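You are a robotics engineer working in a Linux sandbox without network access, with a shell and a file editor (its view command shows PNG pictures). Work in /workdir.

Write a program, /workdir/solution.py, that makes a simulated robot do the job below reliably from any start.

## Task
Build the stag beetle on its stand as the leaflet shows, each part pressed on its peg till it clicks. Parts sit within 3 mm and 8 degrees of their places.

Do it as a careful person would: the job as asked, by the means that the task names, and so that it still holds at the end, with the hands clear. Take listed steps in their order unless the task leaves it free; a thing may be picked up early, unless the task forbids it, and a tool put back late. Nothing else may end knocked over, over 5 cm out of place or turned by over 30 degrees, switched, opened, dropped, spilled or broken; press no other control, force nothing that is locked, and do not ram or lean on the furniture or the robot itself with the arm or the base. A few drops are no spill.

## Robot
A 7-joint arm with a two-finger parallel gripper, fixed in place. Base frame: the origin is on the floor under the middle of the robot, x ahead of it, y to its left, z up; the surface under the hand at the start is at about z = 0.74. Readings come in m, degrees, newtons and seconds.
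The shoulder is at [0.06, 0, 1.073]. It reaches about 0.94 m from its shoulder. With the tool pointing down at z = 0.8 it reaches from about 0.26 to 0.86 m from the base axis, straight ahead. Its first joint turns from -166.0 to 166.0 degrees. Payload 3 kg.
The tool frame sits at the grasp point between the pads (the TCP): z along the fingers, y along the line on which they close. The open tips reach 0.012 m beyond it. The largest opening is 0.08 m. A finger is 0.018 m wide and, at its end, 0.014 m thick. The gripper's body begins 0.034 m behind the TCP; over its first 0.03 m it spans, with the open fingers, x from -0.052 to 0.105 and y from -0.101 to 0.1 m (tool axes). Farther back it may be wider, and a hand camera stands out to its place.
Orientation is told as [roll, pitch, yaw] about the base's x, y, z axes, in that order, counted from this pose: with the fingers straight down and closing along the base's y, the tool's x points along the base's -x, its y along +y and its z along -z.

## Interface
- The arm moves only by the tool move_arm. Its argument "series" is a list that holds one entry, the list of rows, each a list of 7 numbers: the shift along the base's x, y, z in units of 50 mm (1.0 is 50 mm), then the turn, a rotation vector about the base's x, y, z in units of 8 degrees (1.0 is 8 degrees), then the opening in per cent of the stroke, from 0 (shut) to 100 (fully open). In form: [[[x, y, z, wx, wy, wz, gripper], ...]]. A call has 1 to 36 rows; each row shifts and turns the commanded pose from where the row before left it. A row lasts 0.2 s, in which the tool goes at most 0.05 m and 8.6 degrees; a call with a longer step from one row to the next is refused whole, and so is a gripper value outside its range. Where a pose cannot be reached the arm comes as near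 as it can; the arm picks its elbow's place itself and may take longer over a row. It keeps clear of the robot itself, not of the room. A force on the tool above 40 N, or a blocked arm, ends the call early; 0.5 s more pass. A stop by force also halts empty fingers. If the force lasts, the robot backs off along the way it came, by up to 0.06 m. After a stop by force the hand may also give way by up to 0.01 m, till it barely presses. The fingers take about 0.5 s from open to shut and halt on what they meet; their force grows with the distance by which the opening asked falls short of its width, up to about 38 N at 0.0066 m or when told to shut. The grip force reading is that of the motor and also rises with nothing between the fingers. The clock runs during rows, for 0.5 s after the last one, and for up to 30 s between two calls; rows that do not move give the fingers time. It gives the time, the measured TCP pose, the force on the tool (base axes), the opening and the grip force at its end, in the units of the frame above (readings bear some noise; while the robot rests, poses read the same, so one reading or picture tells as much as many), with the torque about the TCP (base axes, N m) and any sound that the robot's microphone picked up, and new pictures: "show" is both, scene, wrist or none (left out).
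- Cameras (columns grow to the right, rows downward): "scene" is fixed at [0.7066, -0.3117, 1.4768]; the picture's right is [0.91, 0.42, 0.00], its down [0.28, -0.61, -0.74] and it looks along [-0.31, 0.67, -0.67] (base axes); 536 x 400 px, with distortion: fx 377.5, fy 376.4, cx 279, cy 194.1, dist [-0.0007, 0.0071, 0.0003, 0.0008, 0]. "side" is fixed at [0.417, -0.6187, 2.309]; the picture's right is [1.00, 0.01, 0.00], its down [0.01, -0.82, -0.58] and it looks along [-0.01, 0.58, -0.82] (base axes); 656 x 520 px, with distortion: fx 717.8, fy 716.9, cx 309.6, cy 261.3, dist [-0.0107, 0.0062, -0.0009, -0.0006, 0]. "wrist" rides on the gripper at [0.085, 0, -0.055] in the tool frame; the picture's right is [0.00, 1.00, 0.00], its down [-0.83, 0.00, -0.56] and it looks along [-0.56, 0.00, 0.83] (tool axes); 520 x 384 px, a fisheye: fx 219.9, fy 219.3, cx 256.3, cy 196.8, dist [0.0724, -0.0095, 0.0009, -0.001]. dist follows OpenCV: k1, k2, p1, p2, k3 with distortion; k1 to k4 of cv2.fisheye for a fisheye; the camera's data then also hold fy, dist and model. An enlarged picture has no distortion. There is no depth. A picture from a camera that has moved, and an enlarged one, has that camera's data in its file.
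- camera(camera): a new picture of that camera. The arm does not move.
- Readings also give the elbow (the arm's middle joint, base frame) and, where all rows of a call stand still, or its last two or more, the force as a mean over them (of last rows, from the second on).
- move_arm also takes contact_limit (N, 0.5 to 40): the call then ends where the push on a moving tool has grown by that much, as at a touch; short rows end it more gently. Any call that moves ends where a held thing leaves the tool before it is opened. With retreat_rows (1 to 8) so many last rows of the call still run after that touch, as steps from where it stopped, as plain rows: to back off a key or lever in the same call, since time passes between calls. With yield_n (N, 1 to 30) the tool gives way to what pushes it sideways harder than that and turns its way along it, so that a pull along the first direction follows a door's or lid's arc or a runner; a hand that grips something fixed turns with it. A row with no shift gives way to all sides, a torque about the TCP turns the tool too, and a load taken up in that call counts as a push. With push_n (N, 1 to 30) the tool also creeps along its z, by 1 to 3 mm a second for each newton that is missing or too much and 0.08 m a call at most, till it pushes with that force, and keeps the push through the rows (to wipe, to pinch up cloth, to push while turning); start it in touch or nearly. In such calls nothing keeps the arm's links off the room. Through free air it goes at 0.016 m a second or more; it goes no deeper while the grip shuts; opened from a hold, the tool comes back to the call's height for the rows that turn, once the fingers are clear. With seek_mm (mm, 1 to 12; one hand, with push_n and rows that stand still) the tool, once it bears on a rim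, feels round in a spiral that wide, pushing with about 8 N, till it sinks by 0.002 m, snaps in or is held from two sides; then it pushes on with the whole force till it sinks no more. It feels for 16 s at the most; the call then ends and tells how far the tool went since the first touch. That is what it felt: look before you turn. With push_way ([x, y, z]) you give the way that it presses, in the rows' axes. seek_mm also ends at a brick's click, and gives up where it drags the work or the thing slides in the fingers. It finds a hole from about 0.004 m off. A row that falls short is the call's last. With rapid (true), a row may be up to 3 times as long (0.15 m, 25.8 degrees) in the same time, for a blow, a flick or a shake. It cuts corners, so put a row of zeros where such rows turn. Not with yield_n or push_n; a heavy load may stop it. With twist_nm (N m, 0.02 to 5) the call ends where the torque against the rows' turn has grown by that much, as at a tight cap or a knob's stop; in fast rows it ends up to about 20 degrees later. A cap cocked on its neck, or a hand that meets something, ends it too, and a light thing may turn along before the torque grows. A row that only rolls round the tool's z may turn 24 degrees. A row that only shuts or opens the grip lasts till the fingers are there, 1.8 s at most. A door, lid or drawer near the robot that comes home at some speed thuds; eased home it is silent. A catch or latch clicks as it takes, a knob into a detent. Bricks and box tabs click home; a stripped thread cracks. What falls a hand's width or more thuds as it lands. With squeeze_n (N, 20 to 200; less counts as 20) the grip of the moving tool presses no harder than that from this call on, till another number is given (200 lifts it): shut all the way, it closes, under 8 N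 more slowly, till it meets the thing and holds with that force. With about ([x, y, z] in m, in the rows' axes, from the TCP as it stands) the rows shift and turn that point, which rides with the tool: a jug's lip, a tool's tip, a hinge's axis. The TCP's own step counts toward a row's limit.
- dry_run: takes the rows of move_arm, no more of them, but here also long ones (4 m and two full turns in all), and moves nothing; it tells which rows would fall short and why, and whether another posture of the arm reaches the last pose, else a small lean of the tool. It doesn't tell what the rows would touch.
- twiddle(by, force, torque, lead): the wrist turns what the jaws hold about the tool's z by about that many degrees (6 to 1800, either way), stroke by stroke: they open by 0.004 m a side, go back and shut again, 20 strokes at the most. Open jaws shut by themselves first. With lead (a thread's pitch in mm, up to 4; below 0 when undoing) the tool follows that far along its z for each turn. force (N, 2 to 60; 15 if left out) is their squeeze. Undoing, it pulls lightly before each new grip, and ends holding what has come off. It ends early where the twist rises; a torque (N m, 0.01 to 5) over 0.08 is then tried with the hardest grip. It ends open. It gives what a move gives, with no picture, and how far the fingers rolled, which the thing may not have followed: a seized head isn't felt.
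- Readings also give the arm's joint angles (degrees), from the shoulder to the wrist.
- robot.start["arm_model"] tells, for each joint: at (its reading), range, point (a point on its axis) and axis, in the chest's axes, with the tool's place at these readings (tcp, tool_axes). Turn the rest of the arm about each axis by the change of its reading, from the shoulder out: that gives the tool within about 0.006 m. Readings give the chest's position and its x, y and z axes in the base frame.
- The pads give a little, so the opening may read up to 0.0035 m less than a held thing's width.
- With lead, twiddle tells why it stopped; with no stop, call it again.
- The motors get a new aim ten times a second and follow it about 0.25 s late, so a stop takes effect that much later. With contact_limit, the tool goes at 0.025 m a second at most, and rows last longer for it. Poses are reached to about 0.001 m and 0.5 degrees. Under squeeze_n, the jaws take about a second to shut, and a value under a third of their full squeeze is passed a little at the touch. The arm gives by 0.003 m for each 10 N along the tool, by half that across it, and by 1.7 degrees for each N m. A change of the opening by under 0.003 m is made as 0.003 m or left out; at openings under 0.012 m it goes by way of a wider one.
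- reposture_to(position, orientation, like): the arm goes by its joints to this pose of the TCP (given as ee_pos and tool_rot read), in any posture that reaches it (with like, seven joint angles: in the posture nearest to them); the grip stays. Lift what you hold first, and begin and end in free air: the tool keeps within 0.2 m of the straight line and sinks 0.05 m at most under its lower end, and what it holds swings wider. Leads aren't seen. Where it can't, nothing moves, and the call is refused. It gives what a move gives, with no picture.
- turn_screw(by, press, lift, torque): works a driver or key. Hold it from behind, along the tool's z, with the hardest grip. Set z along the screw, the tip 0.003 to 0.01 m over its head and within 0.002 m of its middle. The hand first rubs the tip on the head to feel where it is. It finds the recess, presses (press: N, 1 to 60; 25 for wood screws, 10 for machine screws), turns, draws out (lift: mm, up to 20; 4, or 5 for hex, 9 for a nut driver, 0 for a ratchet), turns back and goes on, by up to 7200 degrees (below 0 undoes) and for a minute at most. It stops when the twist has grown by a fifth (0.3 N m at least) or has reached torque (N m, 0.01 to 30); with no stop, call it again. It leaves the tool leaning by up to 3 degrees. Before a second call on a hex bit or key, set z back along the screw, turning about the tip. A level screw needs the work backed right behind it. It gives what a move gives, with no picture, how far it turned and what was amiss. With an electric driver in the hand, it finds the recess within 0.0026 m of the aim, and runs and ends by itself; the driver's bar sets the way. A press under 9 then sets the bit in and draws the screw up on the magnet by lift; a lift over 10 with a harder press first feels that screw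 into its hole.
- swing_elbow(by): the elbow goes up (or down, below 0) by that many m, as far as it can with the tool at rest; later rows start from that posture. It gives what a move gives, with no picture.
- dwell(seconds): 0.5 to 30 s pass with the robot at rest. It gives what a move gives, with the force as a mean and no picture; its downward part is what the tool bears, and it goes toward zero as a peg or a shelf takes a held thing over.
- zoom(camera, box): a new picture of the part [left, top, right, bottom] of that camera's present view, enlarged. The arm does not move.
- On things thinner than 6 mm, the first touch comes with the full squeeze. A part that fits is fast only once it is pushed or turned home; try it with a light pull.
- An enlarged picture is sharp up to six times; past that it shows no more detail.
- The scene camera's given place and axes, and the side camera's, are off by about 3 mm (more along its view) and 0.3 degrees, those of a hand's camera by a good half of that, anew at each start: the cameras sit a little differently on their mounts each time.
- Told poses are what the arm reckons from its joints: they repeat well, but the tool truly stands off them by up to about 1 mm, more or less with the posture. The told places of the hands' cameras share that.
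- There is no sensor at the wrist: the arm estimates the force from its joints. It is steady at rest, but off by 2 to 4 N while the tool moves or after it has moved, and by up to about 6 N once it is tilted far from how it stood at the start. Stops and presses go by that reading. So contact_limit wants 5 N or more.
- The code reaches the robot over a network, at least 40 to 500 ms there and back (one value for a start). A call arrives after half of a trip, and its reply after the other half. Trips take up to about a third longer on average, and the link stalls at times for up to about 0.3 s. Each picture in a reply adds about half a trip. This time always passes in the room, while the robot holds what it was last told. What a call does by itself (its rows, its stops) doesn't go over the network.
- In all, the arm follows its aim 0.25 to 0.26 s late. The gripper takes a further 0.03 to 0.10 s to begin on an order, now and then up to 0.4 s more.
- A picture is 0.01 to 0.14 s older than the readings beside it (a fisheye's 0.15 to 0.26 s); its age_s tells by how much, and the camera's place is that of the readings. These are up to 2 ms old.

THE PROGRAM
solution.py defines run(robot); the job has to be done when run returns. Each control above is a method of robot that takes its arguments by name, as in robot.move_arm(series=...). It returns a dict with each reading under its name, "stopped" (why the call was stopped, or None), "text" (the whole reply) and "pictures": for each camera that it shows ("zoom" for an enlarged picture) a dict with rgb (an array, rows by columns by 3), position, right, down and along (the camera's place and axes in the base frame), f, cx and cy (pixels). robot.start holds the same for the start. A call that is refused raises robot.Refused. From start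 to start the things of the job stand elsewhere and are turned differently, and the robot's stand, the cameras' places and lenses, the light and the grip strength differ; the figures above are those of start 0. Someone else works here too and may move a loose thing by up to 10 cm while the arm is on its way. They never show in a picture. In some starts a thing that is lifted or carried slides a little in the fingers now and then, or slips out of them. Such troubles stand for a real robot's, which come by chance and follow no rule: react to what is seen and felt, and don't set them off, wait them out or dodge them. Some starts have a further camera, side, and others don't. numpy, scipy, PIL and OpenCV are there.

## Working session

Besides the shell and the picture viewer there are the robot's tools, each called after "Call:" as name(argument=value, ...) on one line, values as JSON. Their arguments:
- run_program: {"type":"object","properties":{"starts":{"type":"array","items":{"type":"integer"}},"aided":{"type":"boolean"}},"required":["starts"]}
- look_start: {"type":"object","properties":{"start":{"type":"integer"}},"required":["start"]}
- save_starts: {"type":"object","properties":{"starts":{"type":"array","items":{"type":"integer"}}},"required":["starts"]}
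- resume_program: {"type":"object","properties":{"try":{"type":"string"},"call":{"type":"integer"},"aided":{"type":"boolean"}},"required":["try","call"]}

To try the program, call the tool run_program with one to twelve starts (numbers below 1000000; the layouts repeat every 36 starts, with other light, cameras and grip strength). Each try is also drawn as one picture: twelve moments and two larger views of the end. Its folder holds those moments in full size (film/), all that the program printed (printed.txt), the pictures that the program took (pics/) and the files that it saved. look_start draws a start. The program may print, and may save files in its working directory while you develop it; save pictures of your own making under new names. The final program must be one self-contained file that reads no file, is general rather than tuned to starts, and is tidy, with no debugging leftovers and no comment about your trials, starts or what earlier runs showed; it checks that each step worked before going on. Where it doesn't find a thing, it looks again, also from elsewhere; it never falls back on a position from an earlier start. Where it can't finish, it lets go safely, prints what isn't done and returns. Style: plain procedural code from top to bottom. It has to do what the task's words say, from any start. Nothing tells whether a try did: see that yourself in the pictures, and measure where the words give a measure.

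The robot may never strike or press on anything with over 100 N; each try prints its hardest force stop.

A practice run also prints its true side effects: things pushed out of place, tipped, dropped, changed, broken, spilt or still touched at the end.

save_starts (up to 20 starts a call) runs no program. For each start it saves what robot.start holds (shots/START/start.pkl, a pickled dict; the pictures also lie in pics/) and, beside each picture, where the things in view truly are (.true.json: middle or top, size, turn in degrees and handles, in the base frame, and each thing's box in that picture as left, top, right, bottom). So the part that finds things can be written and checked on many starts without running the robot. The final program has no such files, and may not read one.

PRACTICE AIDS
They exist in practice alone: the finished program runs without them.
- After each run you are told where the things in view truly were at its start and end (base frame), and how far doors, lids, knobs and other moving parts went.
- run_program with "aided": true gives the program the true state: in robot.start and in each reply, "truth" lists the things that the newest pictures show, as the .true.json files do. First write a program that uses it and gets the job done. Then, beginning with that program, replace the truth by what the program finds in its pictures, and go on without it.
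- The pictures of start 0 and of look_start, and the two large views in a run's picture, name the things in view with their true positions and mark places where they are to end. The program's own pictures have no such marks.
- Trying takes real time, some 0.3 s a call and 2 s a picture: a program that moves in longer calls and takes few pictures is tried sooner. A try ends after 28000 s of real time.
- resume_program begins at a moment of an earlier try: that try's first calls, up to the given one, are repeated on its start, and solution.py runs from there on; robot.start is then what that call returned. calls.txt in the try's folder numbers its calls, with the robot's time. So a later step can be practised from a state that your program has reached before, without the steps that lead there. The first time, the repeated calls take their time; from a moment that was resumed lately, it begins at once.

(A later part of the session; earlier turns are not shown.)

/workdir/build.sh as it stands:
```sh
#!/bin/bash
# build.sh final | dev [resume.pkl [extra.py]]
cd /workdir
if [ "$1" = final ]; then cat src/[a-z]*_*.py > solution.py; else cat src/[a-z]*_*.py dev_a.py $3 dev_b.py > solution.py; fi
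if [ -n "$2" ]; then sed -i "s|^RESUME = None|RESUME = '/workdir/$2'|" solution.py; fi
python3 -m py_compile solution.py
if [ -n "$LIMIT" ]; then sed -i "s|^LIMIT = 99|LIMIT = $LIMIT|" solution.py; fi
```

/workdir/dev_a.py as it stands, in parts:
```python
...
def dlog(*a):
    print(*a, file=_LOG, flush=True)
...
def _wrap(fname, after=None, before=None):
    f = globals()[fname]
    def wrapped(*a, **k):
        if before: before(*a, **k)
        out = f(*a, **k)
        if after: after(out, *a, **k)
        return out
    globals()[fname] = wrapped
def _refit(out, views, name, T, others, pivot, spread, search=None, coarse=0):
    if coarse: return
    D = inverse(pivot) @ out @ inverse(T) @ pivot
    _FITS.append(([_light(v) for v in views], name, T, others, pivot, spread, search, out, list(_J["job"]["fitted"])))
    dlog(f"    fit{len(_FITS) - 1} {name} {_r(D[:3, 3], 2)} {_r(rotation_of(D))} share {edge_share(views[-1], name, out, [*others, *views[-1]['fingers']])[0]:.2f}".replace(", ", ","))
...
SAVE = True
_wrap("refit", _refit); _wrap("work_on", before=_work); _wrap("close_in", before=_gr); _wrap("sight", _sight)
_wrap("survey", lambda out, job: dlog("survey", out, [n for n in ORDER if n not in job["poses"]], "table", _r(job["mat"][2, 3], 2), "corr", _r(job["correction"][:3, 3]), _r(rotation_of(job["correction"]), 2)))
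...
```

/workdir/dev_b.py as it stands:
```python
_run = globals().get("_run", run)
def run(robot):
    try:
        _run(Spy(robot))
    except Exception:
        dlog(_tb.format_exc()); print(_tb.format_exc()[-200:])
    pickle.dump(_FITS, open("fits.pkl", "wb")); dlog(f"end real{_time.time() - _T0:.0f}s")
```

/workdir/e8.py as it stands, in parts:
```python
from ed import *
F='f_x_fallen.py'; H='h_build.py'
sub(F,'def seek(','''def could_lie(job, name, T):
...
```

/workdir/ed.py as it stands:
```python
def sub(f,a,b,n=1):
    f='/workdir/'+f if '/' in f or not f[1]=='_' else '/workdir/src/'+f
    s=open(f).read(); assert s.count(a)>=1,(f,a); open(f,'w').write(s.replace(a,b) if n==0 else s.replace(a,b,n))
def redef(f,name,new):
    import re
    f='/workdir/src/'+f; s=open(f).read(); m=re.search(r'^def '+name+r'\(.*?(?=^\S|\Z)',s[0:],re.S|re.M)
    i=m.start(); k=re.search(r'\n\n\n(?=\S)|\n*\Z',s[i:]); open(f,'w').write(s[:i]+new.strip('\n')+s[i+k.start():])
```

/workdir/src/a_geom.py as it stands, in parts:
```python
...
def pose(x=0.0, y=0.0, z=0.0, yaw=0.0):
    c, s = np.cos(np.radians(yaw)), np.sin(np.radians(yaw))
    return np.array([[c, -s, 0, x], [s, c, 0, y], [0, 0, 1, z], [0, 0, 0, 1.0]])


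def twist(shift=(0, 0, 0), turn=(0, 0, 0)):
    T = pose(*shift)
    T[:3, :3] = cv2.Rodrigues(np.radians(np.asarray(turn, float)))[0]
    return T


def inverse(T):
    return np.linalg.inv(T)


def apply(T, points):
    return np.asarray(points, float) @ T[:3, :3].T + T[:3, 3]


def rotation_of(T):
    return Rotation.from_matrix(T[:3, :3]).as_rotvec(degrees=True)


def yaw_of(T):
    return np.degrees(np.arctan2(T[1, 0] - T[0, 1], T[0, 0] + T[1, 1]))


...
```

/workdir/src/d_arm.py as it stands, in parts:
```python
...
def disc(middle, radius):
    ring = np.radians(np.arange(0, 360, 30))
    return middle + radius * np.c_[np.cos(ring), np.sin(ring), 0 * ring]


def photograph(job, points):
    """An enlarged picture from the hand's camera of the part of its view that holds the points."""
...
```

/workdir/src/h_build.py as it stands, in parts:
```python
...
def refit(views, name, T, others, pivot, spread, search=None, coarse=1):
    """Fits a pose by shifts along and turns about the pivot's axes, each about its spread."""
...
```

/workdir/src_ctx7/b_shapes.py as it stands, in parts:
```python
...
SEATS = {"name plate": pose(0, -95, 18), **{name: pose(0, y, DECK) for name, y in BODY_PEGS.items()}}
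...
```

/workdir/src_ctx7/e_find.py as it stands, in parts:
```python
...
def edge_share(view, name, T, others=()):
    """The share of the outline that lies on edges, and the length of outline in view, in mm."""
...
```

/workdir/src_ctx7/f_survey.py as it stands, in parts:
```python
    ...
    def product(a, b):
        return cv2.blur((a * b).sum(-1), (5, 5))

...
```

```bash
cd /workdir && cat > /tmp/e3.py <<'EOF'
import sys; sys.path.insert(0,'/workdir')
from ed import *
redef('h_build.py','sight','''
def measure_hold(job, name, view, swing):
    """Fits the held part's pose, which may have slid or turned between the pads. Tells how well it fits."""
    held, pads = job["tool"] @ job["in hand"], job["tool"] @ pose(z=6)
    behind = [("stand", job["poses"]["stand"])]

    def fitted(x, z, pitch, spread, search=None):
        start = pads @ twist((x, 0, z), (0, pitch, 0)) @ inverse(pads) @ held
        T = refit([view], name, start, behind, pads, spread, search)
        slide = inverse(pads) @ T @ inverse(held) @ pads
        doubt = 0.04 * max(slide[2, 3], -2 * slide[2, 3]) + 0.008 * abs(rotation_of(slide)[1])
        return edge_share(view, name, T, behind + view["fingers"])[0] - (0.04 + doubt) * (spread[0] > 1), T

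    fits = [fitted(0, 0, 0, (1, 1, 0.02, 0.1, 0.1 + swing / 3, 2), (2, 1.5, 0, 0, swing, 2))]
    if fits[0][0] < 0.8:
        fits += [fitted(x, z, pitch, (4, 1, z + 0.02, 1, 10, 2)) for x, z, pitch in product((-4, 0, 4), (0, 3), (-8, 0, 8))]
        fits += [fitted(0, 0, 0, (4, 1, z + 0.02, 1, 10, 2), (7, 1, 2 * z, 0, 20, 2)) for z in (0, 3)]
    share, held = max(fits, key=lambda fit: fit[0])
    job["in hand"] = inverse(job["tool"]) @ held
    view["fingers"].append((name, held))
    return share


def sight(job, name, radius, swing=0.0):
    """A picture from which it is measured how the part lies in the hand and where the stand is, or None."""
    stand, held = job["poses"]["stand"], job["tool"] @ job["in hand"]
    seat = stand @ SEATS[name]
    view = photograph(job, np.vstack([disc(apply(held, (0, 0, 8)), radius), disc(seat[:3, 3], radius)]))
    share = measure_hold(job, name, view, swing)
    stand = refit([view], "stand", stand, [], seat, (2, 2, 0.01, 0.01, 0.01, 1),
                  np.multiply((6, 6, 0, 0, 0, 3), 1 if radius > 50 else 0.3).tolist())
    if edge_share(view, "stand", stand, view["fingers"])[0] < 0.35:
        job["lost"].add("stand")
        return None
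    job["poses"]["stand"] = pose(*stand[:2, 3], job["poses"]["stand"][2, 3], yaw_of(stand))
    return view if share > 0.35 else None
''')
sub('dev_a.py','    if coarse: return\n','    if coarse or spread[0] == 4: return\n')
sub('dev_b.py','_wrap("sight", _sight)','_wrap("sight", _sight); _wrap("measure_hold", lambda out, *a: dlog(f"    hold {out:.2f}"))') if '_wrap("sight", _sight)' in open('/workdir/dev_b.py').read() else sub('dev_a.py','_wrap("sight", _sight)','_wrap("sight", _sight); _wrap("measure_hold", lambda out, *a: dlog(f"    hold {out:.2f}"))')
EOF
python3 /tmp/e3.py; grep -n "coarse or" dev_a.py dev_b.py; ./build.sh dev
```

```text
dev_a.py:46:    if coarse or spread[0] == 4: return
```

Call:
run_program(starts=[72,75,76,77,78,79], aided=true)

```text
start 72: the program ran to its end; ended at 1458 s after 571 calls; force stops 0; side effects: none; picture: runs/040_start72/film.png
truly, at the start (base frame, m): beetle stand middle [0.375, 0.421, 0.762], turned -46.0 degrees; beetle abdomen middle [0.602, 0.143, 0.751], turned 125.0 degrees; beetle thorax middle [0.085, 0.627, 0.759], turned -55.0 degrees; neck shield middle [0.778, 0.36, 0.754], turned -4.0 degrees; beetle head middle [0.011, 0.684, 0.752], turned 142.0 degrees; name plate middle [0.732, 0.197, 0.747], turned 129.0 degrees; left front leg middle [0.315, 0.544, 0.746], turned -37.0 degrees; left middle leg middle [0.189, 0.582, 0.746], turned -51.0 degrees; left hind leg middle [0.223, 0.47, 0.746], turned -75.0 degrees; left jaw middle [0.253, 0.714, 0.746], turned -138.0 degrees; left feeler middle [0.231, 0.649, 0.746], turned -45.0 degrees; left wing middle [0.363, 0.624, 0.745], turned -44.0 degrees; left wing case middle [0.137, 0.769, 0.748], turned -148.0 degrees; right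 front leg middle [0.516, 0.374, 0.746], turned -54.0 degrees; right middle leg middle [0.528, 0.213, 0.746], turned -36.0 degrees; right hind leg middle [0.445, 0.249, 0.746], turned -6.0 degrees
truly, at the end (base frame, m): beetle stand middle [0.373, 0.418, 0.762], turned -46.0 degrees; beetle abdomen middle [0.338, 0.384, 0.787], turned -46.0 degrees; beetle thorax middle [0.378, 0.423, 0.796], turned -46.0 degrees; neck shield middle [0.408, 0.452, 0.79], turned -46.0 degrees; beetle head middle [0.434, 0.476, 0.788], turned -46.0 degrees; name plate middle [0.303, 0.351, 0.766], turned -46.0 degrees; left front leg middle [0.396, 0.513, 0.782], turned -46.0 degrees; left middle leg middle [0.325, 0.462, 0.782], turned -46.0 degrees; left hind leg middle [0.3, 0.419, 0.782], turned -46.0 degrees; left jaw middle [0.45, 0.519, 0.782], turned -46.0 degrees; left feeler middle [0.415, 0.514, 0.782], turned -46.0 degrees; left wing middle [0.311, 0.451, 0.8], turned -46.0 degrees; left wing case middle [0.351, 0.482, 0.814], turned -46.0 degrees; right front leg middle [0.469, 0.436, 0.782], turned -46.0 degrees; right middle leg middle [0.414, 0.368, 0.782], turned -47.0 degrees; right hind leg middle [0.37, 0.345, 0.782], turned -46.0 degrees
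The beetle is built.

start 75: the program ran to its end; ended at 1199 s after 566 calls; force stops 0; side effects: none; picture: runs/040_start75/film.png
truly, at the start (base frame, m): beetle stand middle [0.33, 0.394, 0.762], turned -45.0 degrees; beetle abdomen middle [0.606, 0.102, 0.751], turned 141.0 degrees; beetle thorax middle [0.134, 0.815, 0.759], turned 28.0 degrees; neck shield middle [0.729, 0.207, 0.754], turned -65.0 degrees; beetle head middle [0.048, 0.659, 0.752], turned 167.0 degrees; name plate middle [0.576, -0.001, 0.747], turned 119.0 degrees; left front leg middle [0.28, 0.509, 0.746], turned -37.0 degrees; left middle leg middle [0.103, 0.486, 0.746], turned -47.0 degrees; left hind leg middle [0.192, 0.422, 0.746], turned 136.0 degrees; left jaw middle [0.272, 0.615, 0.746], turned -38.0 degrees; left feeler middle [0.167, 0.53, 0.746], turned -63.0 degrees; left wing middle [0.38, 0.584, 0.745], turned -46.0 degrees; left wing case middle [0.219, 0.739, 0.748], turned -152.0 degrees; right front leg middle [0.479, 0.344, 0.746], turned -54.0 degrees; right middle leg middle [0.47, 0.185, 0.746], turned -33.0 degrees; right hind leg middle [0.401, 0.223, 0.746], turned -9.0 degrees
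truly, at the end (base frame, m): beetle stand middle [0.33, 0.392, 0.762], turned -46.0 degrees; beetle abdomen middle [0.295, 0.358, 0.787], turned -46.0 degrees; beetle thorax middle [0.335, 0.397, 0.796], turned -46.0 degrees; neck shield middle [0.365, 0.426, 0.79], turned -46.0 degrees; beetle head middle [0.39, 0.45, 0.788], turned -46.0 degrees; name plate middle [0.261, 0.324, 0.766], turned -46.0 degrees; left front leg middle [0.351, 0.487, 0.782], turned -46.0 degrees; left middle leg middle [0.281, 0.435, 0.782], turned -46.0 degrees; left hind leg middle [0.257, 0.391, 0.782], turned -45.0 degrees; left jaw middle [0.406, 0.494, 0.782], turned -46.0 degrees; left feeler middle [0.37, 0.488, 0.782], turned -45.0 degrees; left wing middle [0.268, 0.425, 0.8], turned -46.0 degrees; left wing case middle [0.308, 0.456, 0.814], turned -46.0 degrees; right front leg middle [0.426, 0.411, 0.782], turned -46.0 degrees; right middle leg middle [0.371, 0.342, 0.782], turned -46.0 degrees; right hind leg middle [0.328, 0.319, 0.782], turned -46.0 degrees
The beetle is built.

start 76: the program ran to its end; ended at 1381 s after 624 calls; force stops 0; side effects: none; picture: runs/040_start76/film.png
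truly, at the start (base frame, m): beetle stand middle [0.384, 0.335, 0.762], turned -49.0 degrees; beetle abdomen middle [0.671, -0.004, 0.751], turned -39.0 degrees; beetle thorax middle [0.062, 0.618, 0.759], turned -111.0 degrees; neck shield middle [0.725, 0.094, 0.754], turned 110.0 degrees; beetle head middle [0.12, 0.658, 0.752], turned 135.0 degrees; name plate middle [0.631, 0.06, 0.747], turned -116.0 degrees; left front leg middle [0.332, 0.467, 0.746], turned -44.0 degrees; left middle leg middle [0.172, 0.492, 0.746], turned -58.0 degrees; left hind leg middle [0.234, 0.369, 0.746], turned -47.0 degrees; left jaw middle [0.258, 0.55, 0.746], turned -48.0 degrees; left feeler middle [0.222, 0.593, 0.746], turned -39.0 degrees; left wing middle [0.353, 0.582, 0.745], turned -52.0 degrees; left wing case middle [0.239, 0.734, 0.748], turned 88.0 degrees; right front leg middle [0.532, 0.265, 0.746], turned -44.0 degrees; right middle leg middle [0.73, 0.335, 0.746], turned -29.0 degrees; right hind leg middle [0.448, 0.178, 0.746], turned -12.0 degrees
truly, at the end (base frame, m): beetle stand middle [0.382, 0.333, 0.762], turned -48.0 degrees; beetle abdomen middle [0.346, 0.301, 0.787], turned -49.0 degrees; beetle thorax middle [0.387, 0.338, 0.796], turned -48.0 degrees; neck shield middle [0.418, 0.366, 0.79], turned -48.0 degrees; beetle head middle [0.444, 0.389, 0.788], turned -48.0 degrees; name plate middle [0.31, 0.269, 0.766], turned -48.0 degrees; left front leg middle [0.408, 0.427, 0.782], turned -48.0 degrees; left middle leg middle [0.335, 0.378, 0.782], turned -48.0 degrees; left hind leg middle [0.309, 0.336, 0.782], turned -48.0 degrees; left jaw middle [0.462, 0.432, 0.782], turned -48.0 degrees; left feeler middle [0.427, 0.427, 0.782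], turned -48.0 degrees; left wing middle [0.321, 0.369, 0.8], turned -48.0 degrees; left wing case middle [0.363, 0.398, 0.814], turned -48.0 degrees; right front leg middle [0.478, 0.348, 0.782], turned -48.0 degrees; right middle leg middle [0.422, 0.282, 0.782], turned -48.0 degrees; right hind leg middle [0.377, 0.26, 0.782], turned -48.0 degrees
The beetle is built.

start 77: the program ran to its end; ended at 697 s after 335 calls; force stops 0; side effects: none; picture: runs/040_start77/film.png
truly, at the start (base frame, m): beetle stand middle [0.437, 0.414, 0.762], turned -43.0 degrees; beetle abdomen middle [0.629, 0.033, 0.751], turned 55.0 degrees; beetle thorax middle [0.12, 0.624, 0.759], turned 25.0 degrees; neck shield middle [0.748, 0.131, 0.754], turned -81.0 degrees; beetle head middle [0.267, 0.719, 0.752], turned -44.0 degrees; name plate middle [0.653, 0.119, 0.747], turned -74.0 degrees; left front leg middle [0.34, 0.521, 0.746], turned -37.0 degrees; left middle leg middle [0.187, 0.526, 0.746], turned -57.0 degrees; left hind leg middle [0.242, 0.447, 0.746], turned -73.0 degrees; left jaw middle [0.294, 0.586, 0.746], turned -48.0 degrees; left feeler middle [0.237, 0.634, 0.746], turned -21.0 degrees; left wing middle [0.382, 0.632, 0.745], turned -51.0 degrees; left wing case middle [0.364, 0.756, 0.748], turned 138.0 degrees; right front leg middle [0.574, 0.324, 0.746], turned -42.0 degrees; right middle leg middle [0.55, 0.163, 0.746], turned -41.0 degrees; right hind leg middle [0.481, 0.219, 0.746], turned -5.0 degrees
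truly, at the end (base frame, m): beetle stand middle [0.438, 0.417, 0.762], turned -43.0 degrees; beetle abdomen middle [0.629, 0.033, 0.751], turned 55.0 degrees; beetle thorax middle [0.12, 0.624, 0.759], turned 25.0 degrees; neck shield middle [0.748, 0.131, 0.754], turned -81.0 degrees; beetle head middle [0.267, 0.719, 0.752], turned -44.0 degrees; name plate middle [0.653, 0.119, 0.747], turned -74.0 degrees; left front leg middle [0.456, 0.513, 0.782], turned -43.0 degrees; left middle leg middle [0.388, 0.458, 0.782], turned -43.0 degrees; left hind leg middle [0.365, 0.414, 0.782], turned -43.0 degrees; left jaw middle [0.345, 0.505, 0.745], turned -164.0 degrees; left feeler middle [0.237, 0.634, 0.746], turned -21.0 degrees; left wing middle [0.382, 0.632, 0.745], turned -51.0 degrees; left wing case middle [0.364, 0.756, 0.748], turned 138.0 degrees; right front leg middle [0.533, 0.44, 0.782], turned -43.0 degrees; right middle leg middle [0.482, 0.369, 0.782], turned -44.0 degrees; right hind leg middle [0.438, 0.344, 0.782], turned -45.0 degrees
Not fitted: left jaw, right jaw, left feeler, right feeler, thorax, abdomen, head, neck shield, name plate, left wing, right wing, left wing case, right wing case

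start 78: the program ran to its end; ended at 721 s after 250 calls; force stops 0; side effects: none; picture: runs/040_start78/film.png
truly, at the start (base frame, m): beetle stand middle [0.486, 0.297, 0.762], turned -50.0 degrees; beetle abdomen middle [0.757, 0.165, 0.751], turned 44.0 degrees; beetle thorax middle [0.191, 0.578, 0.759], turned 23.0 degrees; neck shield middle [0.674, 0.014, 0.754], turned 34.0 degrees; beetle head middle [0.298, 0.662, 0.752], turned -124.0 degrees; name plate middle [0.855, 0.288, 0.747], turned 17.0 degrees; left front leg middle [0.434, 0.428, 0.746], turned -39.0 degrees; left middle leg middle [0.296, 0.423, 0.746], turned -53.0 degrees; left hind leg middle [0.329, 0.364, 0.746], turned -75.0 degrees; left jaw middle [0.372, 0.75, 0.746], turned -59.0 degrees; left feeler middle [0.314, 0.559, 0.746], turned -86.0 degrees; left wing middle [0.485, 0.515, 0.745], turned -37.0 degrees; left wing case middle [0.421, 0.619, 0.748], turned -131.0 degrees; right front leg middle [0.623, 0.246, 0.746], turned -44.0 degrees; right middle leg middle [0.733, 0.285, 0.746], turned 126.0 degrees; right hind leg middle [0.547, 0.154, 0.746], turned -9.0 degrees
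truly, at the end (base frame, m): beetle stand middle [0.486, 0.297, 0.762], turned -50.0 degrees; beetle abdomen middle [0.757, 0.165, 0.751], turned 44.0 degrees; beetle thorax middle [0.191, 0.578, 0.759], turned 23.0 degrees; neck shield middle [0.674, 0.014, 0.754], turned 34.0 degrees; beetle head middle [0.298, 0.662, 0.752], turned -124.0 degrees; name plate middle [0.855, 0.288, 0.747], turned 17.0 degrees; left front leg middle [0.455, 0.401, 0.755], turned -104.0 degrees; left middle leg middle [0.441, 0.343, 0.782], turned -50.0 degrees; left hind leg middle [0.413, 0.302, 0.782], turned -50.0 degrees; left jaw middle [0.372, 0.75, 0.746], turned -59.0 degrees; left feeler middle [0.314, 0.559, 0.746], turned -86.0 degrees; left wing middle [0.405, 0.515, 0.745], turned -37.0 degrees; left wing case middle [0.421, 0.619, 0.748], turned -131.0 degrees; right front leg middle [0.623, 0.246, 0.746], turned -44.0 degrees; right middle leg middle [0.523, 0.244, 0.782], turned -51.0 degrees; right hind leg middle [0.478, 0.224, 0.782], turned -51.0 degrees
Not fitted: left front leg, right front leg, left jaw, right jaw, left feeler, right feeler, thorax, abdomen, head, neck shield, name plate, left wing, right wing, left wing case, right wing case

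start 79: the program ran to its end; ended at 1127 s after 403 calls; force stops 2, the hardest at 40 N; side effects: none; picture: runs/040_start79/film.png
truly, at the start (base frame, m): beetle stand middle [0.507, 0.122, 0.762], turned -91.0 degrees; beetle abdomen middle [0.469, -0.246, 0.751], turned -75.0 degrees; beetle thorax middle [0.374, 0.509, 0.759], turned 143.0 degrees; neck shield middle [0.622, -0.198, 0.754], turned 113.0 degrees; beetle head middle [0.476, 0.513, 0.752], turned 27.0 degrees; name plate middle [0.387, -0.27, 0.747], turned 114.0 degrees; left front leg middle [0.518, 0.253, 0.746], turned -82.0 degrees; left middle leg middle [0.429, 0.379, 0.746], turned -80.0 degrees; left hind leg middle [0.39, 0.275, 0.746], turned -120.0 degrees; left jaw middle [0.719, 0.408, 0.746], turned -104.0 degrees; left feeler middle [0.556, 0.406, 0.746], turned -78.0 degrees; left wing middle [0.621, 0.281, 0.745], turned -93.0 degrees; left wing case middle [0.632, 0.444, 0.748], turned 87.0 degrees; right front leg middle [0.527, 0.0, 0.746], turned -90.0 degrees; right middle leg middle [0.42, -0.133, 0.746], turned -77.0 degrees; right hind leg middle [0.39, -0.025, 0.746], turned -51.0 degrees
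truly, at the end (base frame, m): beetle stand middle [0.488, 0.125, 0.762], turned -90.0 degrees; beetle abdomen middle [0.469, -0.246, 0.751], turned -75.0 degrees; beetle thorax middle [0.374, 0.509, 0.759], turned 143.0 degrees; neck shield middle [0.622, -0.198, 0.754], turned 113.0 degrees; beetle head middle [0.476, 0.513, 0.752], turned 27.0 degrees; name plate middle [0.387, -0.27, 0.747], turned 114.0 degrees; left front leg middle [0.57, 0.177, 0.782], turned -90.0 degrees; left middle leg middle [0.484, 0.189, 0.782], turned -90.0 degrees; left hind leg middle [0.436, 0.176, 0.782], turned -90.0 degrees; left jaw middle [0.719, 0.408, 0.746], turned -104.0 degrees; left feeler middle [0.556, 0.406, 0.746], turned -78.0 degrees; left wing middle [0.621, 0.281, 0.745], turned -93.0 degrees; left wing case middle [0.632, 0.444, 0.748], turned 87.0 degrees; right front leg middle [0.57, 0.071, 0.782], turned -90.0 degrees; right middle leg middle [0.483, 0.06, 0.782], turned -90.0 degrees; right hind leg middle [0.435, 0.074, 0.782], turned -91.0 degrees
Not fitted: left jaw, right jaw, left feeler, right feeler, thorax, abdomen, head, neck shield, name plate, left wing, right wing, left wing case, right wing case
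```

```bash
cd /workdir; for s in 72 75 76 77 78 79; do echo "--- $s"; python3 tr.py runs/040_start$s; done
```

```text
--- 72
survey True [] table 739.52 corr [-0.7, -1.5, -1.0] [-0.09, -0.07, 0.23]
right hind leg #57: take(h0 l0) seek right hind leg 0.98 at[430.0,276.0,746.0] tilt0 truth(430,275,746,-7,0) look HOLD FAILED |69 take(h0 l16) rel[-0.4,-0.0,3.6] | snap24
left front leg #149: relocate left wing False take(h115 l0) relocate left front leg True |161 relocate left wing False take(h180 l8) rel[-0.2,0.2,3.1] | snap27
right front leg #189: relocate right wing False take(h0 l8) rel[-0.2,-0.2,3.0] | snap24
left jaw #215: drag(left wing h0 l0) relocate left wing True |223 drag(right wing h1 l-20) relocate right wing True |231 take(h270 l0) rel[0.1,-0.8,3.9] | snap23
head #384: take(h0 l0) #400:contact@wiggle_down rel[0.0,0.5,6.9] snap13 |
end real1808s
--- 75
survey True [] table 739.94 corr [0.8, 1.0, 3.2] [-0.19, 0.03, 0.57]
left middle leg #82: take(left front leg h164 l0) relocate left front leg True |94 take(h180 l0) rel[0.3,-0.2,4.7] | snap19
left front leg #147: relocate left wing False take(h180 l8) rel[0.1,-0.3,3.2] | snap22
left jaw #207: relocate left wing False take(h90 l0) rel[-0.3,-0.2,3.5] | snap21
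abdomen #345: take(h270 l0) #353: the held thing left the tool; th@travel TRAVEL FAILED LOWER FAILED |353 lost['abdomen'] seek abdomen 0.80 at[539.0,153.0,751.0] tilt0 truth(538,154,751,177,0) look take(h270 l0) rel[-0.1,0.9,1.7] snap12 |
end real1603s
--- 76
survey True [] table 739.53 corr [-1.1, 0.3, -3.2] [-0.2, -0.13, 0.27]
right middle leg #109: drag(h3 l46) relocate right middle leg True |118 take(h-53 l24) TRAVEL FAILED seek right middle leg 0.67 at[722.0,326.0,745.0] tilt0 truth(722,327,746,-29,0) look HOLD FAILED relocate right middle leg True |130 drag(h1 l-20) relocate right middle leg True |138 take(h-53 l24) #146: the held thing left the tool; th@travel TRAVEL FAILED relocate right middle leg True |146 lost['right middle leg'] seek right middle leg 0.60 at[644.0,266.0,749.0] tilt8 truth(644,267,749,-68,9) look take(h180 l-8) tumble w14 from(-13,7) to(0,0) tilt8 seek right middle leg 0.72 at[508.0,180.0,745.0] tilt0 truth(509,181,746,-130,0) look |174 take(h180 l0) rel[0.7,0.1,5.4] | snap24
left front leg #201: relocate left wing False take(h115 l0) relocate left front leg True |213 relocate left wing False take(h180 l8) rel[0.3,-0.1,3.9] | snap21
abdomen #403: take(h180 l16) relocate abdomen True |415 take(h90 l0) rel[0.0,0.8,1.6] snap20 |
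head #437: take(h0 l0) #453:contact@wiggle_down rel[0.3,0.3,6.5] snap12 |
left wing #506: take(h175 l0) rel[0.8,0.3,3.9] #522:contact@set_in_place |524 snap19
end real1830s
--- 77
survey True [] table 739.12 corr [0.5, -0.6, -2.6] [-0.19, 0.11, 0.34]
left hind leg #30: take(stand h90 l0) look HOLD FAILED take(h180 l0) rel[-0.1,0.1,2.9] | snap21
right hind leg #64: take(stand h90 l0) look HOLD FAILED take(h0 l0) rel[-0.1,-0.1,3.6] | snap25
left middle leg #98: take(stand h90 l0) look HOLD FAILED take(left front leg h180 l0) relocate left front leg True |118 take(stand h90 l0) look HOLD FAILED take(h180 l0) rel[0.6,0.0,5.1] | snap24
right middle leg #154: take(stand h90 l0) look HOLD FAILED drag(right wing h0 l0) relocate right wing True |170 take(stand h90 l0) look HOLD FAILED take(h0 l0) rel[-0.0,-0.1,4.7] | snap25
left front leg #205: take(stand h90 l0) look HOLD FAILED take(h180 l8) rel[0.4,-0.0,3.5] | snap22
right front leg #239: take(stand h90 l0) look HOLD FAILED take(h0 l8) rel[-0.3,-0.1,3.8] | snap23
left jaw #273: take(stand h90 l0) look HOLD FAILED take(h90 l0) TRAVEL FAILED TRAVEL FAILED seek left jaw 0.66 at[217.0,535.0,746.0] tilt0 truth(216,534,746,-42,0) look HOLD FAILED |293 take(stand h90 l0) look HOLD FAILED take(h90 l0) #309:: the held thing left the tool; t@travel TRAVEL FAILED LOWER FAILED |309 lost['left jaw'] TRAVEL FAILED seek left jaw 0.00 at[490.0,465.0,755.0] tilt98 truth(345,505,745,-164,171) look TRAVEL FAILED seek left jaw 0.00 at[459.0,421.0,765.0] tilt5 truth(345,505,745,-164,171) look seek left jaw 0.40 at[347.0,505.0,744.0] tilt170 truth(345,505,745,-164,171) look NO WAY TO SET UPRIGHT left jaw
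end real930s
--- 78
survey True ['left jaw'] table 740.11 corr [0.1, 1.2, -0.5] [0.0, -0.18, 0.34] seek left jaw 0.00 at[512.0,331.0,754.0] tilt50 truth(372,750,746,-59,0) look seek left jaw 0.07 at[550.0,273.0,794.0] tilt86 truth(372,750,746,-59,0) look TRAVEL FAILED seek left jaw 0.00 at[712.0,493.0,780.0] tilt68 truth(372,750,746,-59,0) look TRAVEL FAILED seek left jaw 0.00 at[599.0,316.0,769.0] tilt19 truth(372,750,746,-59,0) look seek left jaw 0.21 at[755.0,165.0,765.0] tilt143 truth(372,750,746,-59,0) seek abdomen 0.59 at[758.0,165.0,751.0] tilt0 truth(757,165,751,44,0) look seek left jaw 0.05 at[424.0,592.0,764.0] tilt18 truth(372,750,746,-59,0) look TRAVEL FAILED TRAVEL FAILED seek left jaw 0.00 at[752.0,169.0,778.0] tilt73 truth(372,750,746,-59,0) look look
right hind leg #112: take(h0 l8) seek right hind leg 0.88 at[596.0,133.0,746.0] tilt0 truth(595,134,746,-14,0) look HOLD FAILED |124 take(h0 l0) rel[-0.7,-0.1,3.9] | snap24
left front leg #204: drag(left wing h0 l0) relocate left wing True |212 drag(right wing h2 l0) relocate right wing True |220 take(h115 l0) #230:contact@lay_down relocate left front leg True |232 take(h180 l8) #240:: the held thing left the tool; t@travel TRAVEL FAILED LOWER FAILED |240 lost['left front leg'] TRAVEL FAILED seek left front leg 0.63 at[456.0,402.0,754.0] tilt123 truth(455,401,755,-104,121) look NO WAY TO SET UPRIGHT left front leg
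end real985s
--- 79
survey True ['left jaw'] table 739.2 corr [0.0, -0.5, 3.6] [-0.3, 0.18, -0.63] TRAVEL FAILED seek left jaw 0.00 at[552.0,136.0,763.0] tilt17 truth(719,408,746,-104,0) look TRAVEL FAILED seek left jaw 0.00 at[570.0,101.0,759.0] tilt17 truth(719,408,746,-104,0) look seek left jaw 0.00 at[558.0,151.0,759.0] tilt88 truth(719,408,746,-104,0) look #61:OUTOFREACH TRAVEL FAILED seek left jaw 0.00 at[503.0,125.0,758.0] tilt167 truth(719,408,746,-104,0) look TRAVEL FAILED seek left jaw 0.01 at[629.0,23.0,745.0] tilt0 truth(719,408,746,-104,0) look TRAVEL FAILED seek left jaw 0.29 at[719.0,408.0,748.0] tilt26 truth(719,408,746,-104,0) look seek left jaw 0.00 at[468.0,-290.0,823.0] tilt8 truth(719,408,746,-104,0) look seek left jaw 0.00 at[511.0,536.0,745.0] tilt0 truth(719,408,746,-104,0) seek thorax 0.36 at[373.0,507.0,759.0] tilt0 truth(374,509,759,143,0) look TRAVEL FAILED seek left jaw 0.02 at[
left hind leg #127: NO WAY TO SET UPRIGHT left jaw take(stand h90 l0) take(h180 l0) rel[0.6,0.0,3.2] | snap26 #159: the force on the tool passed its@press
right hind leg #161: NO WAY TO SET UPRIGHT left jaw take(h0 l8) |168 lost['right hind leg'] #169: the held thing left the tool; th@travel TRAVEL FAILED seek right hind leg 0.68 at[393.0,-18.0,745.0] tilt0 truth(394,-17,746,-54,0) look NO WAY TO SET UPRIGHT left jaw take(h0 l16) rel[-0.2,-0.2,3.7] | snap23
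left middle leg #203: NO WAY TO SET UPRIGHT left jaw take(h180 l0) rel[0.1,0.1,4.5] | snap22
right middle leg #230: NO WAY TO SET UPRIGHT left jaw take(h0 l0) rel[-0.3,0.2,4.4] | snap24
left front leg #257: NO WAY TO SET UPRIGHT left jaw relocate left wing False take(h115 l0) TRAVEL FAILED relocate left front leg True |270 NO WAY TO SET UPRIGHT left jaw relocate left wing False take(h115 l0) TRAVEL FAILED relocate left front leg True |283 NO WAY TO SET UPRIGHT left jaw relocate left wing False take(h115 l0) TRAVEL FAILED relocate left front leg True |296 NO WAY TO SET UPRIGHT left jaw relocate left wing False take(h115 l0) relocate left front leg True |308 NO WAY TO SET UPRIGHT left jaw relocate left wing False take(h180 l8) rel[0.1,0.4,3.0] | snap26
right front leg #334: NO WAY TO SET UPRIGHT left jaw drag(right wing h0 l0) relocate right wing True |342 NO WAY TO SET UPRIGHT left jaw drag(h3 l0) #348: the force on the tool passed its@drag relocate right front leg True |350 NO WAY TO SET UPRIGHT left jaw take(h0 l32) TRAVEL FAILED seek right front leg 0.73 at[527.0,-2.0,745.0] tilt0 truth(527,0,746,-90,0) look HOLD FAILED |362 NO WAY TO SET UPRIGHT left jaw take(h65 l0) relocate right front leg True |374 NO WAY TO SET UPRIGHT left jaw take(h0 l0) rel[0.3,-0.3,2.8] | snap24
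left jaw #401: NO WAY TO SET UPRIGHT left jaw
end real1701s
```

```bash
cd /workdir && python3 tr.py runs/040_start79 153 170 | cut -c1-200; python3 tr.py runs/040_start79 342 350 -f | cut -c1-200;  python3 tr.py runs/040_start79 262 270 | cut -c1-200; python3 tr.py runs/040_start77 30 39 -f | cut -c1-200
```

```text
#153  rise<set_in_place r2 t496 p[482.8,139.1,828.6] F[1,0,0] w23.0
== left hind leg real803s lost[] call153
#155  travel<press_with_fingertips r2 t497 p[483.5,141.6,822] F[-1,1,-1] w0.0 q[-17,15,31,146,-22,21,-55]
#156  press_with_fingertips<fasten r3 c8 t499 p[484.3,140.9,805.7] F[1,1,1] w0.0
#157  press<press_with_fingertips r10 c30 t502 p[485.3,141.8,799.7] F[1,-2,13] w0.0 [left hind leg (438,176,783,-91,0)]
#158  press<press_with_fingertips r5 c30 t503 p[485.3,141.7,799.6] F[1,-1,18] w0.0
#159  press<press_with_fingertips r5 c30 t504 p[485,141.5,798.8] F[-4,-0,26] w0.0 HEARD snap STOP stopped in row 4: the force on the tool passed its limit at 40 N (the 
#160  press<press_with_fingertips r2 t505 p[485.1,141.4,798.8] F[1,1,5] w0.0
#161  rise<press_with_fingertips r2 t506 p[485,141.5,829.7] F[0,-1,-2] w0.0
== right hind leg real813s lost[] call161
  NO WAY TO SET UPRIGHT left jaw
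  take_hold: right hind leg (-3.5, 0, 0.0) lean8 cost4 at[163, -107, 6]
#162  travel<close_in r24 t514 p[403.6,30.1,815.2] F[1,0,1] w23.0 q[-14,4,19,162,16,19,39]
#164  close_in<take_hold r4 c8 t517 p[404.7,29.2,774.9] F[0,-0,2] w23.0
#166  take_hold<pick_up r6 c8 t519 p[404.7,30,759.4] F[0,0,1] w23.0
#167  take_hold<pick_up r1 t520 p[405.2,29.6,759.5] F[1,1,-0] w12.9
#168  pick_up<work_on r2 t521 p[404.9,30,771.2] F[0,0,0] w0.0 [right hind leg (395,-17,748,-54,5)]
== right hind leg real827s lost['right hind leg'] call168
#169  travel<look_at r10 t521 p[404.8,30,772.4] F[0,-0,0] w0.0 q[-14,14,17,160,10,10,43] STOP stopped in row 1: the held thing left the tool; the commanded pose is  [right hind leg (394,-17,746,-54,0)
  TRAVEL FAILED
#170  travel<look_at r10 t524 p[429.4,-75.5,946] F[1,-2,0] w0.0 q[-27,-10,11,147,14,57,25]
#342  rise<drag r2 t999 p[611.3,-114.9,800.9] F[-2,-1,1] w0.0
  relocate right wing True
== right front leg real1577s lost[] call342
  NO WAY TO SET UPRIGHT left jaw
  drag: right front leg (20.4, 5.5, 3.0) lean0 cost2 at[136, 30, 7]
#343  travel<close_in r16 t1013 p[499.4,13.3,819.4] F[-0,1,-1] w0.0 q[0,12,1,148,-1,19,92]
    fit86 right front leg [0.04,-1.76,0] [0,0,-0.1] share 0.89
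#345  close_in<drag r4 c8 t1016 p[499,11.7,778.8] F[1,0,2] w0.0
    fit87 right front leg [0.06,0.24,0.39] [0,0,0.1] share 0.85
    fit88 right front leg [0.36,-0.03,0] [0,0,-0.2] share 0.85
#347  drag<relocate r4 c8 t1018 p[500.2,11.3,764.7] F[2,1,2] w0.0
#348  drag<relocate r3 t1019 p[500.1,11.4,763.5] F[0,1,2] w0.0 STOP stopped in row 3: the force on the tool passed its limit at 40 N (the 
#349  drag<relocate r7 c18 t1021 p[510.1,-8.5,763.4] F[-0,0,2] w0.0
#350  rise<drag r2 t1022 p[509.6,-8.5,813.1] F[0,-0,-0] w0.0
  relocate right front leg True
== right front leg real1598s lost[] call350
  NO WAY TO SET UPRIGHT left jaw
  take_hold: right front leg (-2, 0, 0.0) lean32 cost16 at[158, 41, 7]
#262  take_hold<pick_up r6 c8 t736 p[513,262.3,752.7] F[-0,-1,-1] w16.0
#263  take_hold<pick_up r1 t737 p[513.1,262.3,752.8] F[-0,-1,1] w6.2
#264  pick_up<relocate r2 t738 p[512.6,262.1,763.8] F[0,-2,0] w6.2 [left front leg (518,253,757,-82,0)]
  TRAVEL FAILED
  relocate left front leg True
#265  rise<put_back r1 t740 p[513.1,261.9,789.9] F[2,2,0] w6.2 [left front leg (518,252,782,-81,5)]
#266  travel<lay_down r7 t742 p[513.1,261.8,771.7] F[2,-1,0] w6.2 q[4,31,22,129,-30,23,18] [left front leg (518,252,765,-82,2)]
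#267  lay_down<put_back r1 c6 t743 p[512.2,261.8,758.1] F[0,-2,0] w6.2 [left front leg (518,252,751,-82,2)]
#268  lay_down<put_back r4 c6 t744 p[512.2,262.4,752.7] F[0,0,1] w6.2 [left front leg (518,253,746,-82,1)]
#269  rise<lay_down r1 t745 p[512.3,262.5,751.6] F[0,0,0] w16.0
#270  rise<lay_down r2 t746 p[512.4,262.6,801.9] F[1,0,-0] w16.0
== left front leg real1144s lost[] call270
  NO WAY TO SET UPRIGHT left jaw
  relocate left wing False
  take_hold: left front leg (-45, 28.5, 115.0) lean0 cost6 at[-115, 22, 6]
survey True [] table 739.12 corr [0.5, -0.6, -2.6] [-0.19, 0.11, 0.34]
== left hind leg real97s lost[] call30
  take_hold: stand (0, -95, 90.0) lean0 cost0 at[-2, 0, 27]
#31  travel<close_in r15 t74 p[371.1,345.1,825.3] F[-0,1,-0] w25.2 q[64,14,-14,143,9,21,-5]
    fit0 stand [0.56,-0.3,0] [0,-0,-0.1] share 0.87
#33  close_in<take_hold r4 c8 t77 p[371.5,344.9,786.1] F[-1,0,1] w25.2
    fit1 stand [-0.02,-0.17,0.08] [0,-0,-0] share 0.36
    fit2 stand [0.13,-0.16,-0] [-0,0,0] share 0.35
#35  rise<back_off r1 t78 p[371.5,344.9,786.1] F[-2,0,1] w25.2
#36  rise<back_off r2 t79 p[371,344.7,836.6] F[0,-1,-3] w25.2
#37  travel<look_at r9 t81 p[472.6,451,938] F[0,-2,0] w25.2 q[59,36,-15,84,8,86,-4]
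  look_over lost []
  HOLD FAILED
  take_hold: left hind leg (3.5, 0, 180.0) lean0 cost0 at[-164, -113, 6]
#39  travel<close_in r14 t86 p[298.4,428.1,813.1] F[-1,1,0] w22.2 q[63,19,-2,138,1,22,-45]
```

```bash
cd /workdir && cat sf.py; cat t25.py t28.py; python3 tr.py runs/040_start77 300 312 | cut -c1-200;  python3 tr.py runs/040_start78 236 242 | cut -c1-200
```

```text
# sf.py rundir fit numbers (a+b = same picture) -> v/a.png
exec(open('dv.py').read())
d=sys.argv[1]; F=pickle.load(open(d+'/fits.pkl','rb')); ims=[]
for a in sys.argv[2:]:
    im=None
    for k,col in zip(a.split('+'),((255,255,0),(0,255,255))):
        V,name,T,others,pivot,spread,search,out=load_fit(d,F,int(k)); im=draw(V[-1],[(name,out)],others,im,col)
    cv2.putText(im,a,(2,14),0,.5,(0,0,255)); ims.append(im)
mont(ims,min(3,len(ims)) if len(ims)!=4 else 2,'v/a.png')
exec(open('dv.py').read())
def drops(d):
    for name,V,job,truth in pickle.load(open(d+'/drops.pkl','rb')):
        shape_stand(job['fitted']); yield name,[load_view(d,v) for v in V],job,truth
if __name__=='__main__':
    ims=[]
    for name,V,job,truth in drops(sys.argv[1]):
        print(name,len(V),truth.get(name) or truth.get('beetle '+name))
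        for v in V+[None]*(4-len(V)): ims.append(cv2.resize(np.ascontiguousarray(v['rgb'][:,:,::-1]),(300,300),interpolation=cv2.INTER_AREA) if v else np.zeros((300,300,3),np.uint8))
    mont(ims,4,'v/a.png')
exec(open('t25.py').read().split("if __name__")[0])
ims=[]
for d in sys.argv[1:]:
  for name,V,job,truth in drops(d):
    tr=truth.get(name) or truth.get('beetle '+name); t=time.time()
    point=V[0]['pose'][:3,3]+V[0]['pose'][:3,2]*255
    s,T=seek(job,name,V,point)
    print(name,tr,f'{time.time()-t:.0f}s {s:.2f}',apply(T,middle_of(name)).round().tolist(),round(tilt_of(T),1),flush=True)
    ims+=[crop(V[0],name,T,200),crop(V[-1],name,T,200)]; job['poses'][name]=T; job['lost'].discard(name); pickle.dump((name,job),open(f'fallen_{d[5:8]}_{len(ims)//2}.pkl','wb'))
mont(ims,6,'v/a.png')
for n in ORDER[::2]+['neck shield','abdomen']:
    R=resting_directions(n); U,c=np.unique(R,axis=0,return_counts=True); print(n,[(round(np.degrees(np.arccos(-u[2]))),round(k/25)) for u,k in zip(U,c) if k>25])
#300  travel<look_at r10 t569 p[478.3,457.3,937.2] F[-2,-0,0] w25.0 q[69,40,-29,82,16,88,-8]
  look_over lost []
  HOLD FAILED
  take_hold: left jaw (0, -2.5, 90.0) lean0 cost0 at[-243, -69, 6]
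#302  travel<close_in r16 t575 p[200.2,503.4,813.3] F[-2,-1,-0] w22.0 q[97,24,-21,131,20,27,11]
#304  close_in<take_hold r4 c8 t577 p[198.4,501.8,774] F[-1,1,1] w22.0
#306  take_hold<pick_up r6 c8 t580 p[198.9,502.8,758.2] F[-2,2,1] w22.0
#307  take_hold<pick_up r1 t580 p[198.9,502.8,758.2] F[-2,1,1] w13.1 [left jaw (218,534,746,-43,0)]
#308  pick_up<work_on r2 t581 p[198.6,502.9,769.7] F[-1,0,-1] w13.1 [left jaw (217,535,757,-43,0)]
#309  travel<lower_onto_peg r31 t586 p[409.1,493.6,817.6] F[-2,0,1] w0.0 q[78,34,-23,114,22,35,-6] STOP stopped in row 18: the held thing left the tool; the commanded pose is [left jaw (345,505,745,-1
  TRAVEL FAILED
  LOWER FAILED
== left jaw real724s lost['left jaw'] call309
#310  travel<look_at r8 t589 p[444,544,951.5] F[-2,-2,-0] w0.0 q[73,35,-24,86,16,71,-1]
#312  travel<look_over r7 t591 p[356.5,626.2,951.1] F[-2,-0,0] w0.0 q[80,40,-22,78,17,74,8]
#237  take_hold<pick_up r6 c8 t676 p[417.8,407.6,760.6] F[1,-1,-1] w22.7
#238  take_hold<pick_up r1 t678 p[417.8,407.6,760.7] F[1,-1,-1] w13.0
#239  pick_up<work_on r2 t679 p[417.6,407.8,772.2] F[0,-1,-1] w13.0 [left front leg (382,440,758,0,0)]
#240  travel<lower_onto_peg r18 t682 p[513.9,341.9,835] F[-0,-1,-0] w0.0 q[22,25,14,122,-25,34,-71] STOP stopped in row 14: the held thing left the tool; the commanded pose is [left front leg (457,401
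  TRAVEL FAILED
  LOWER FAILED
== left front leg real937s lost['left front leg'] call240
#241  travel<look_at r8 t685 p[484.9,429.9,938.4] F[-0,-2,1] w0.0 q[38,22,14,108,-36,61,-55] [left front leg (455,401,755,-104,121)]
```

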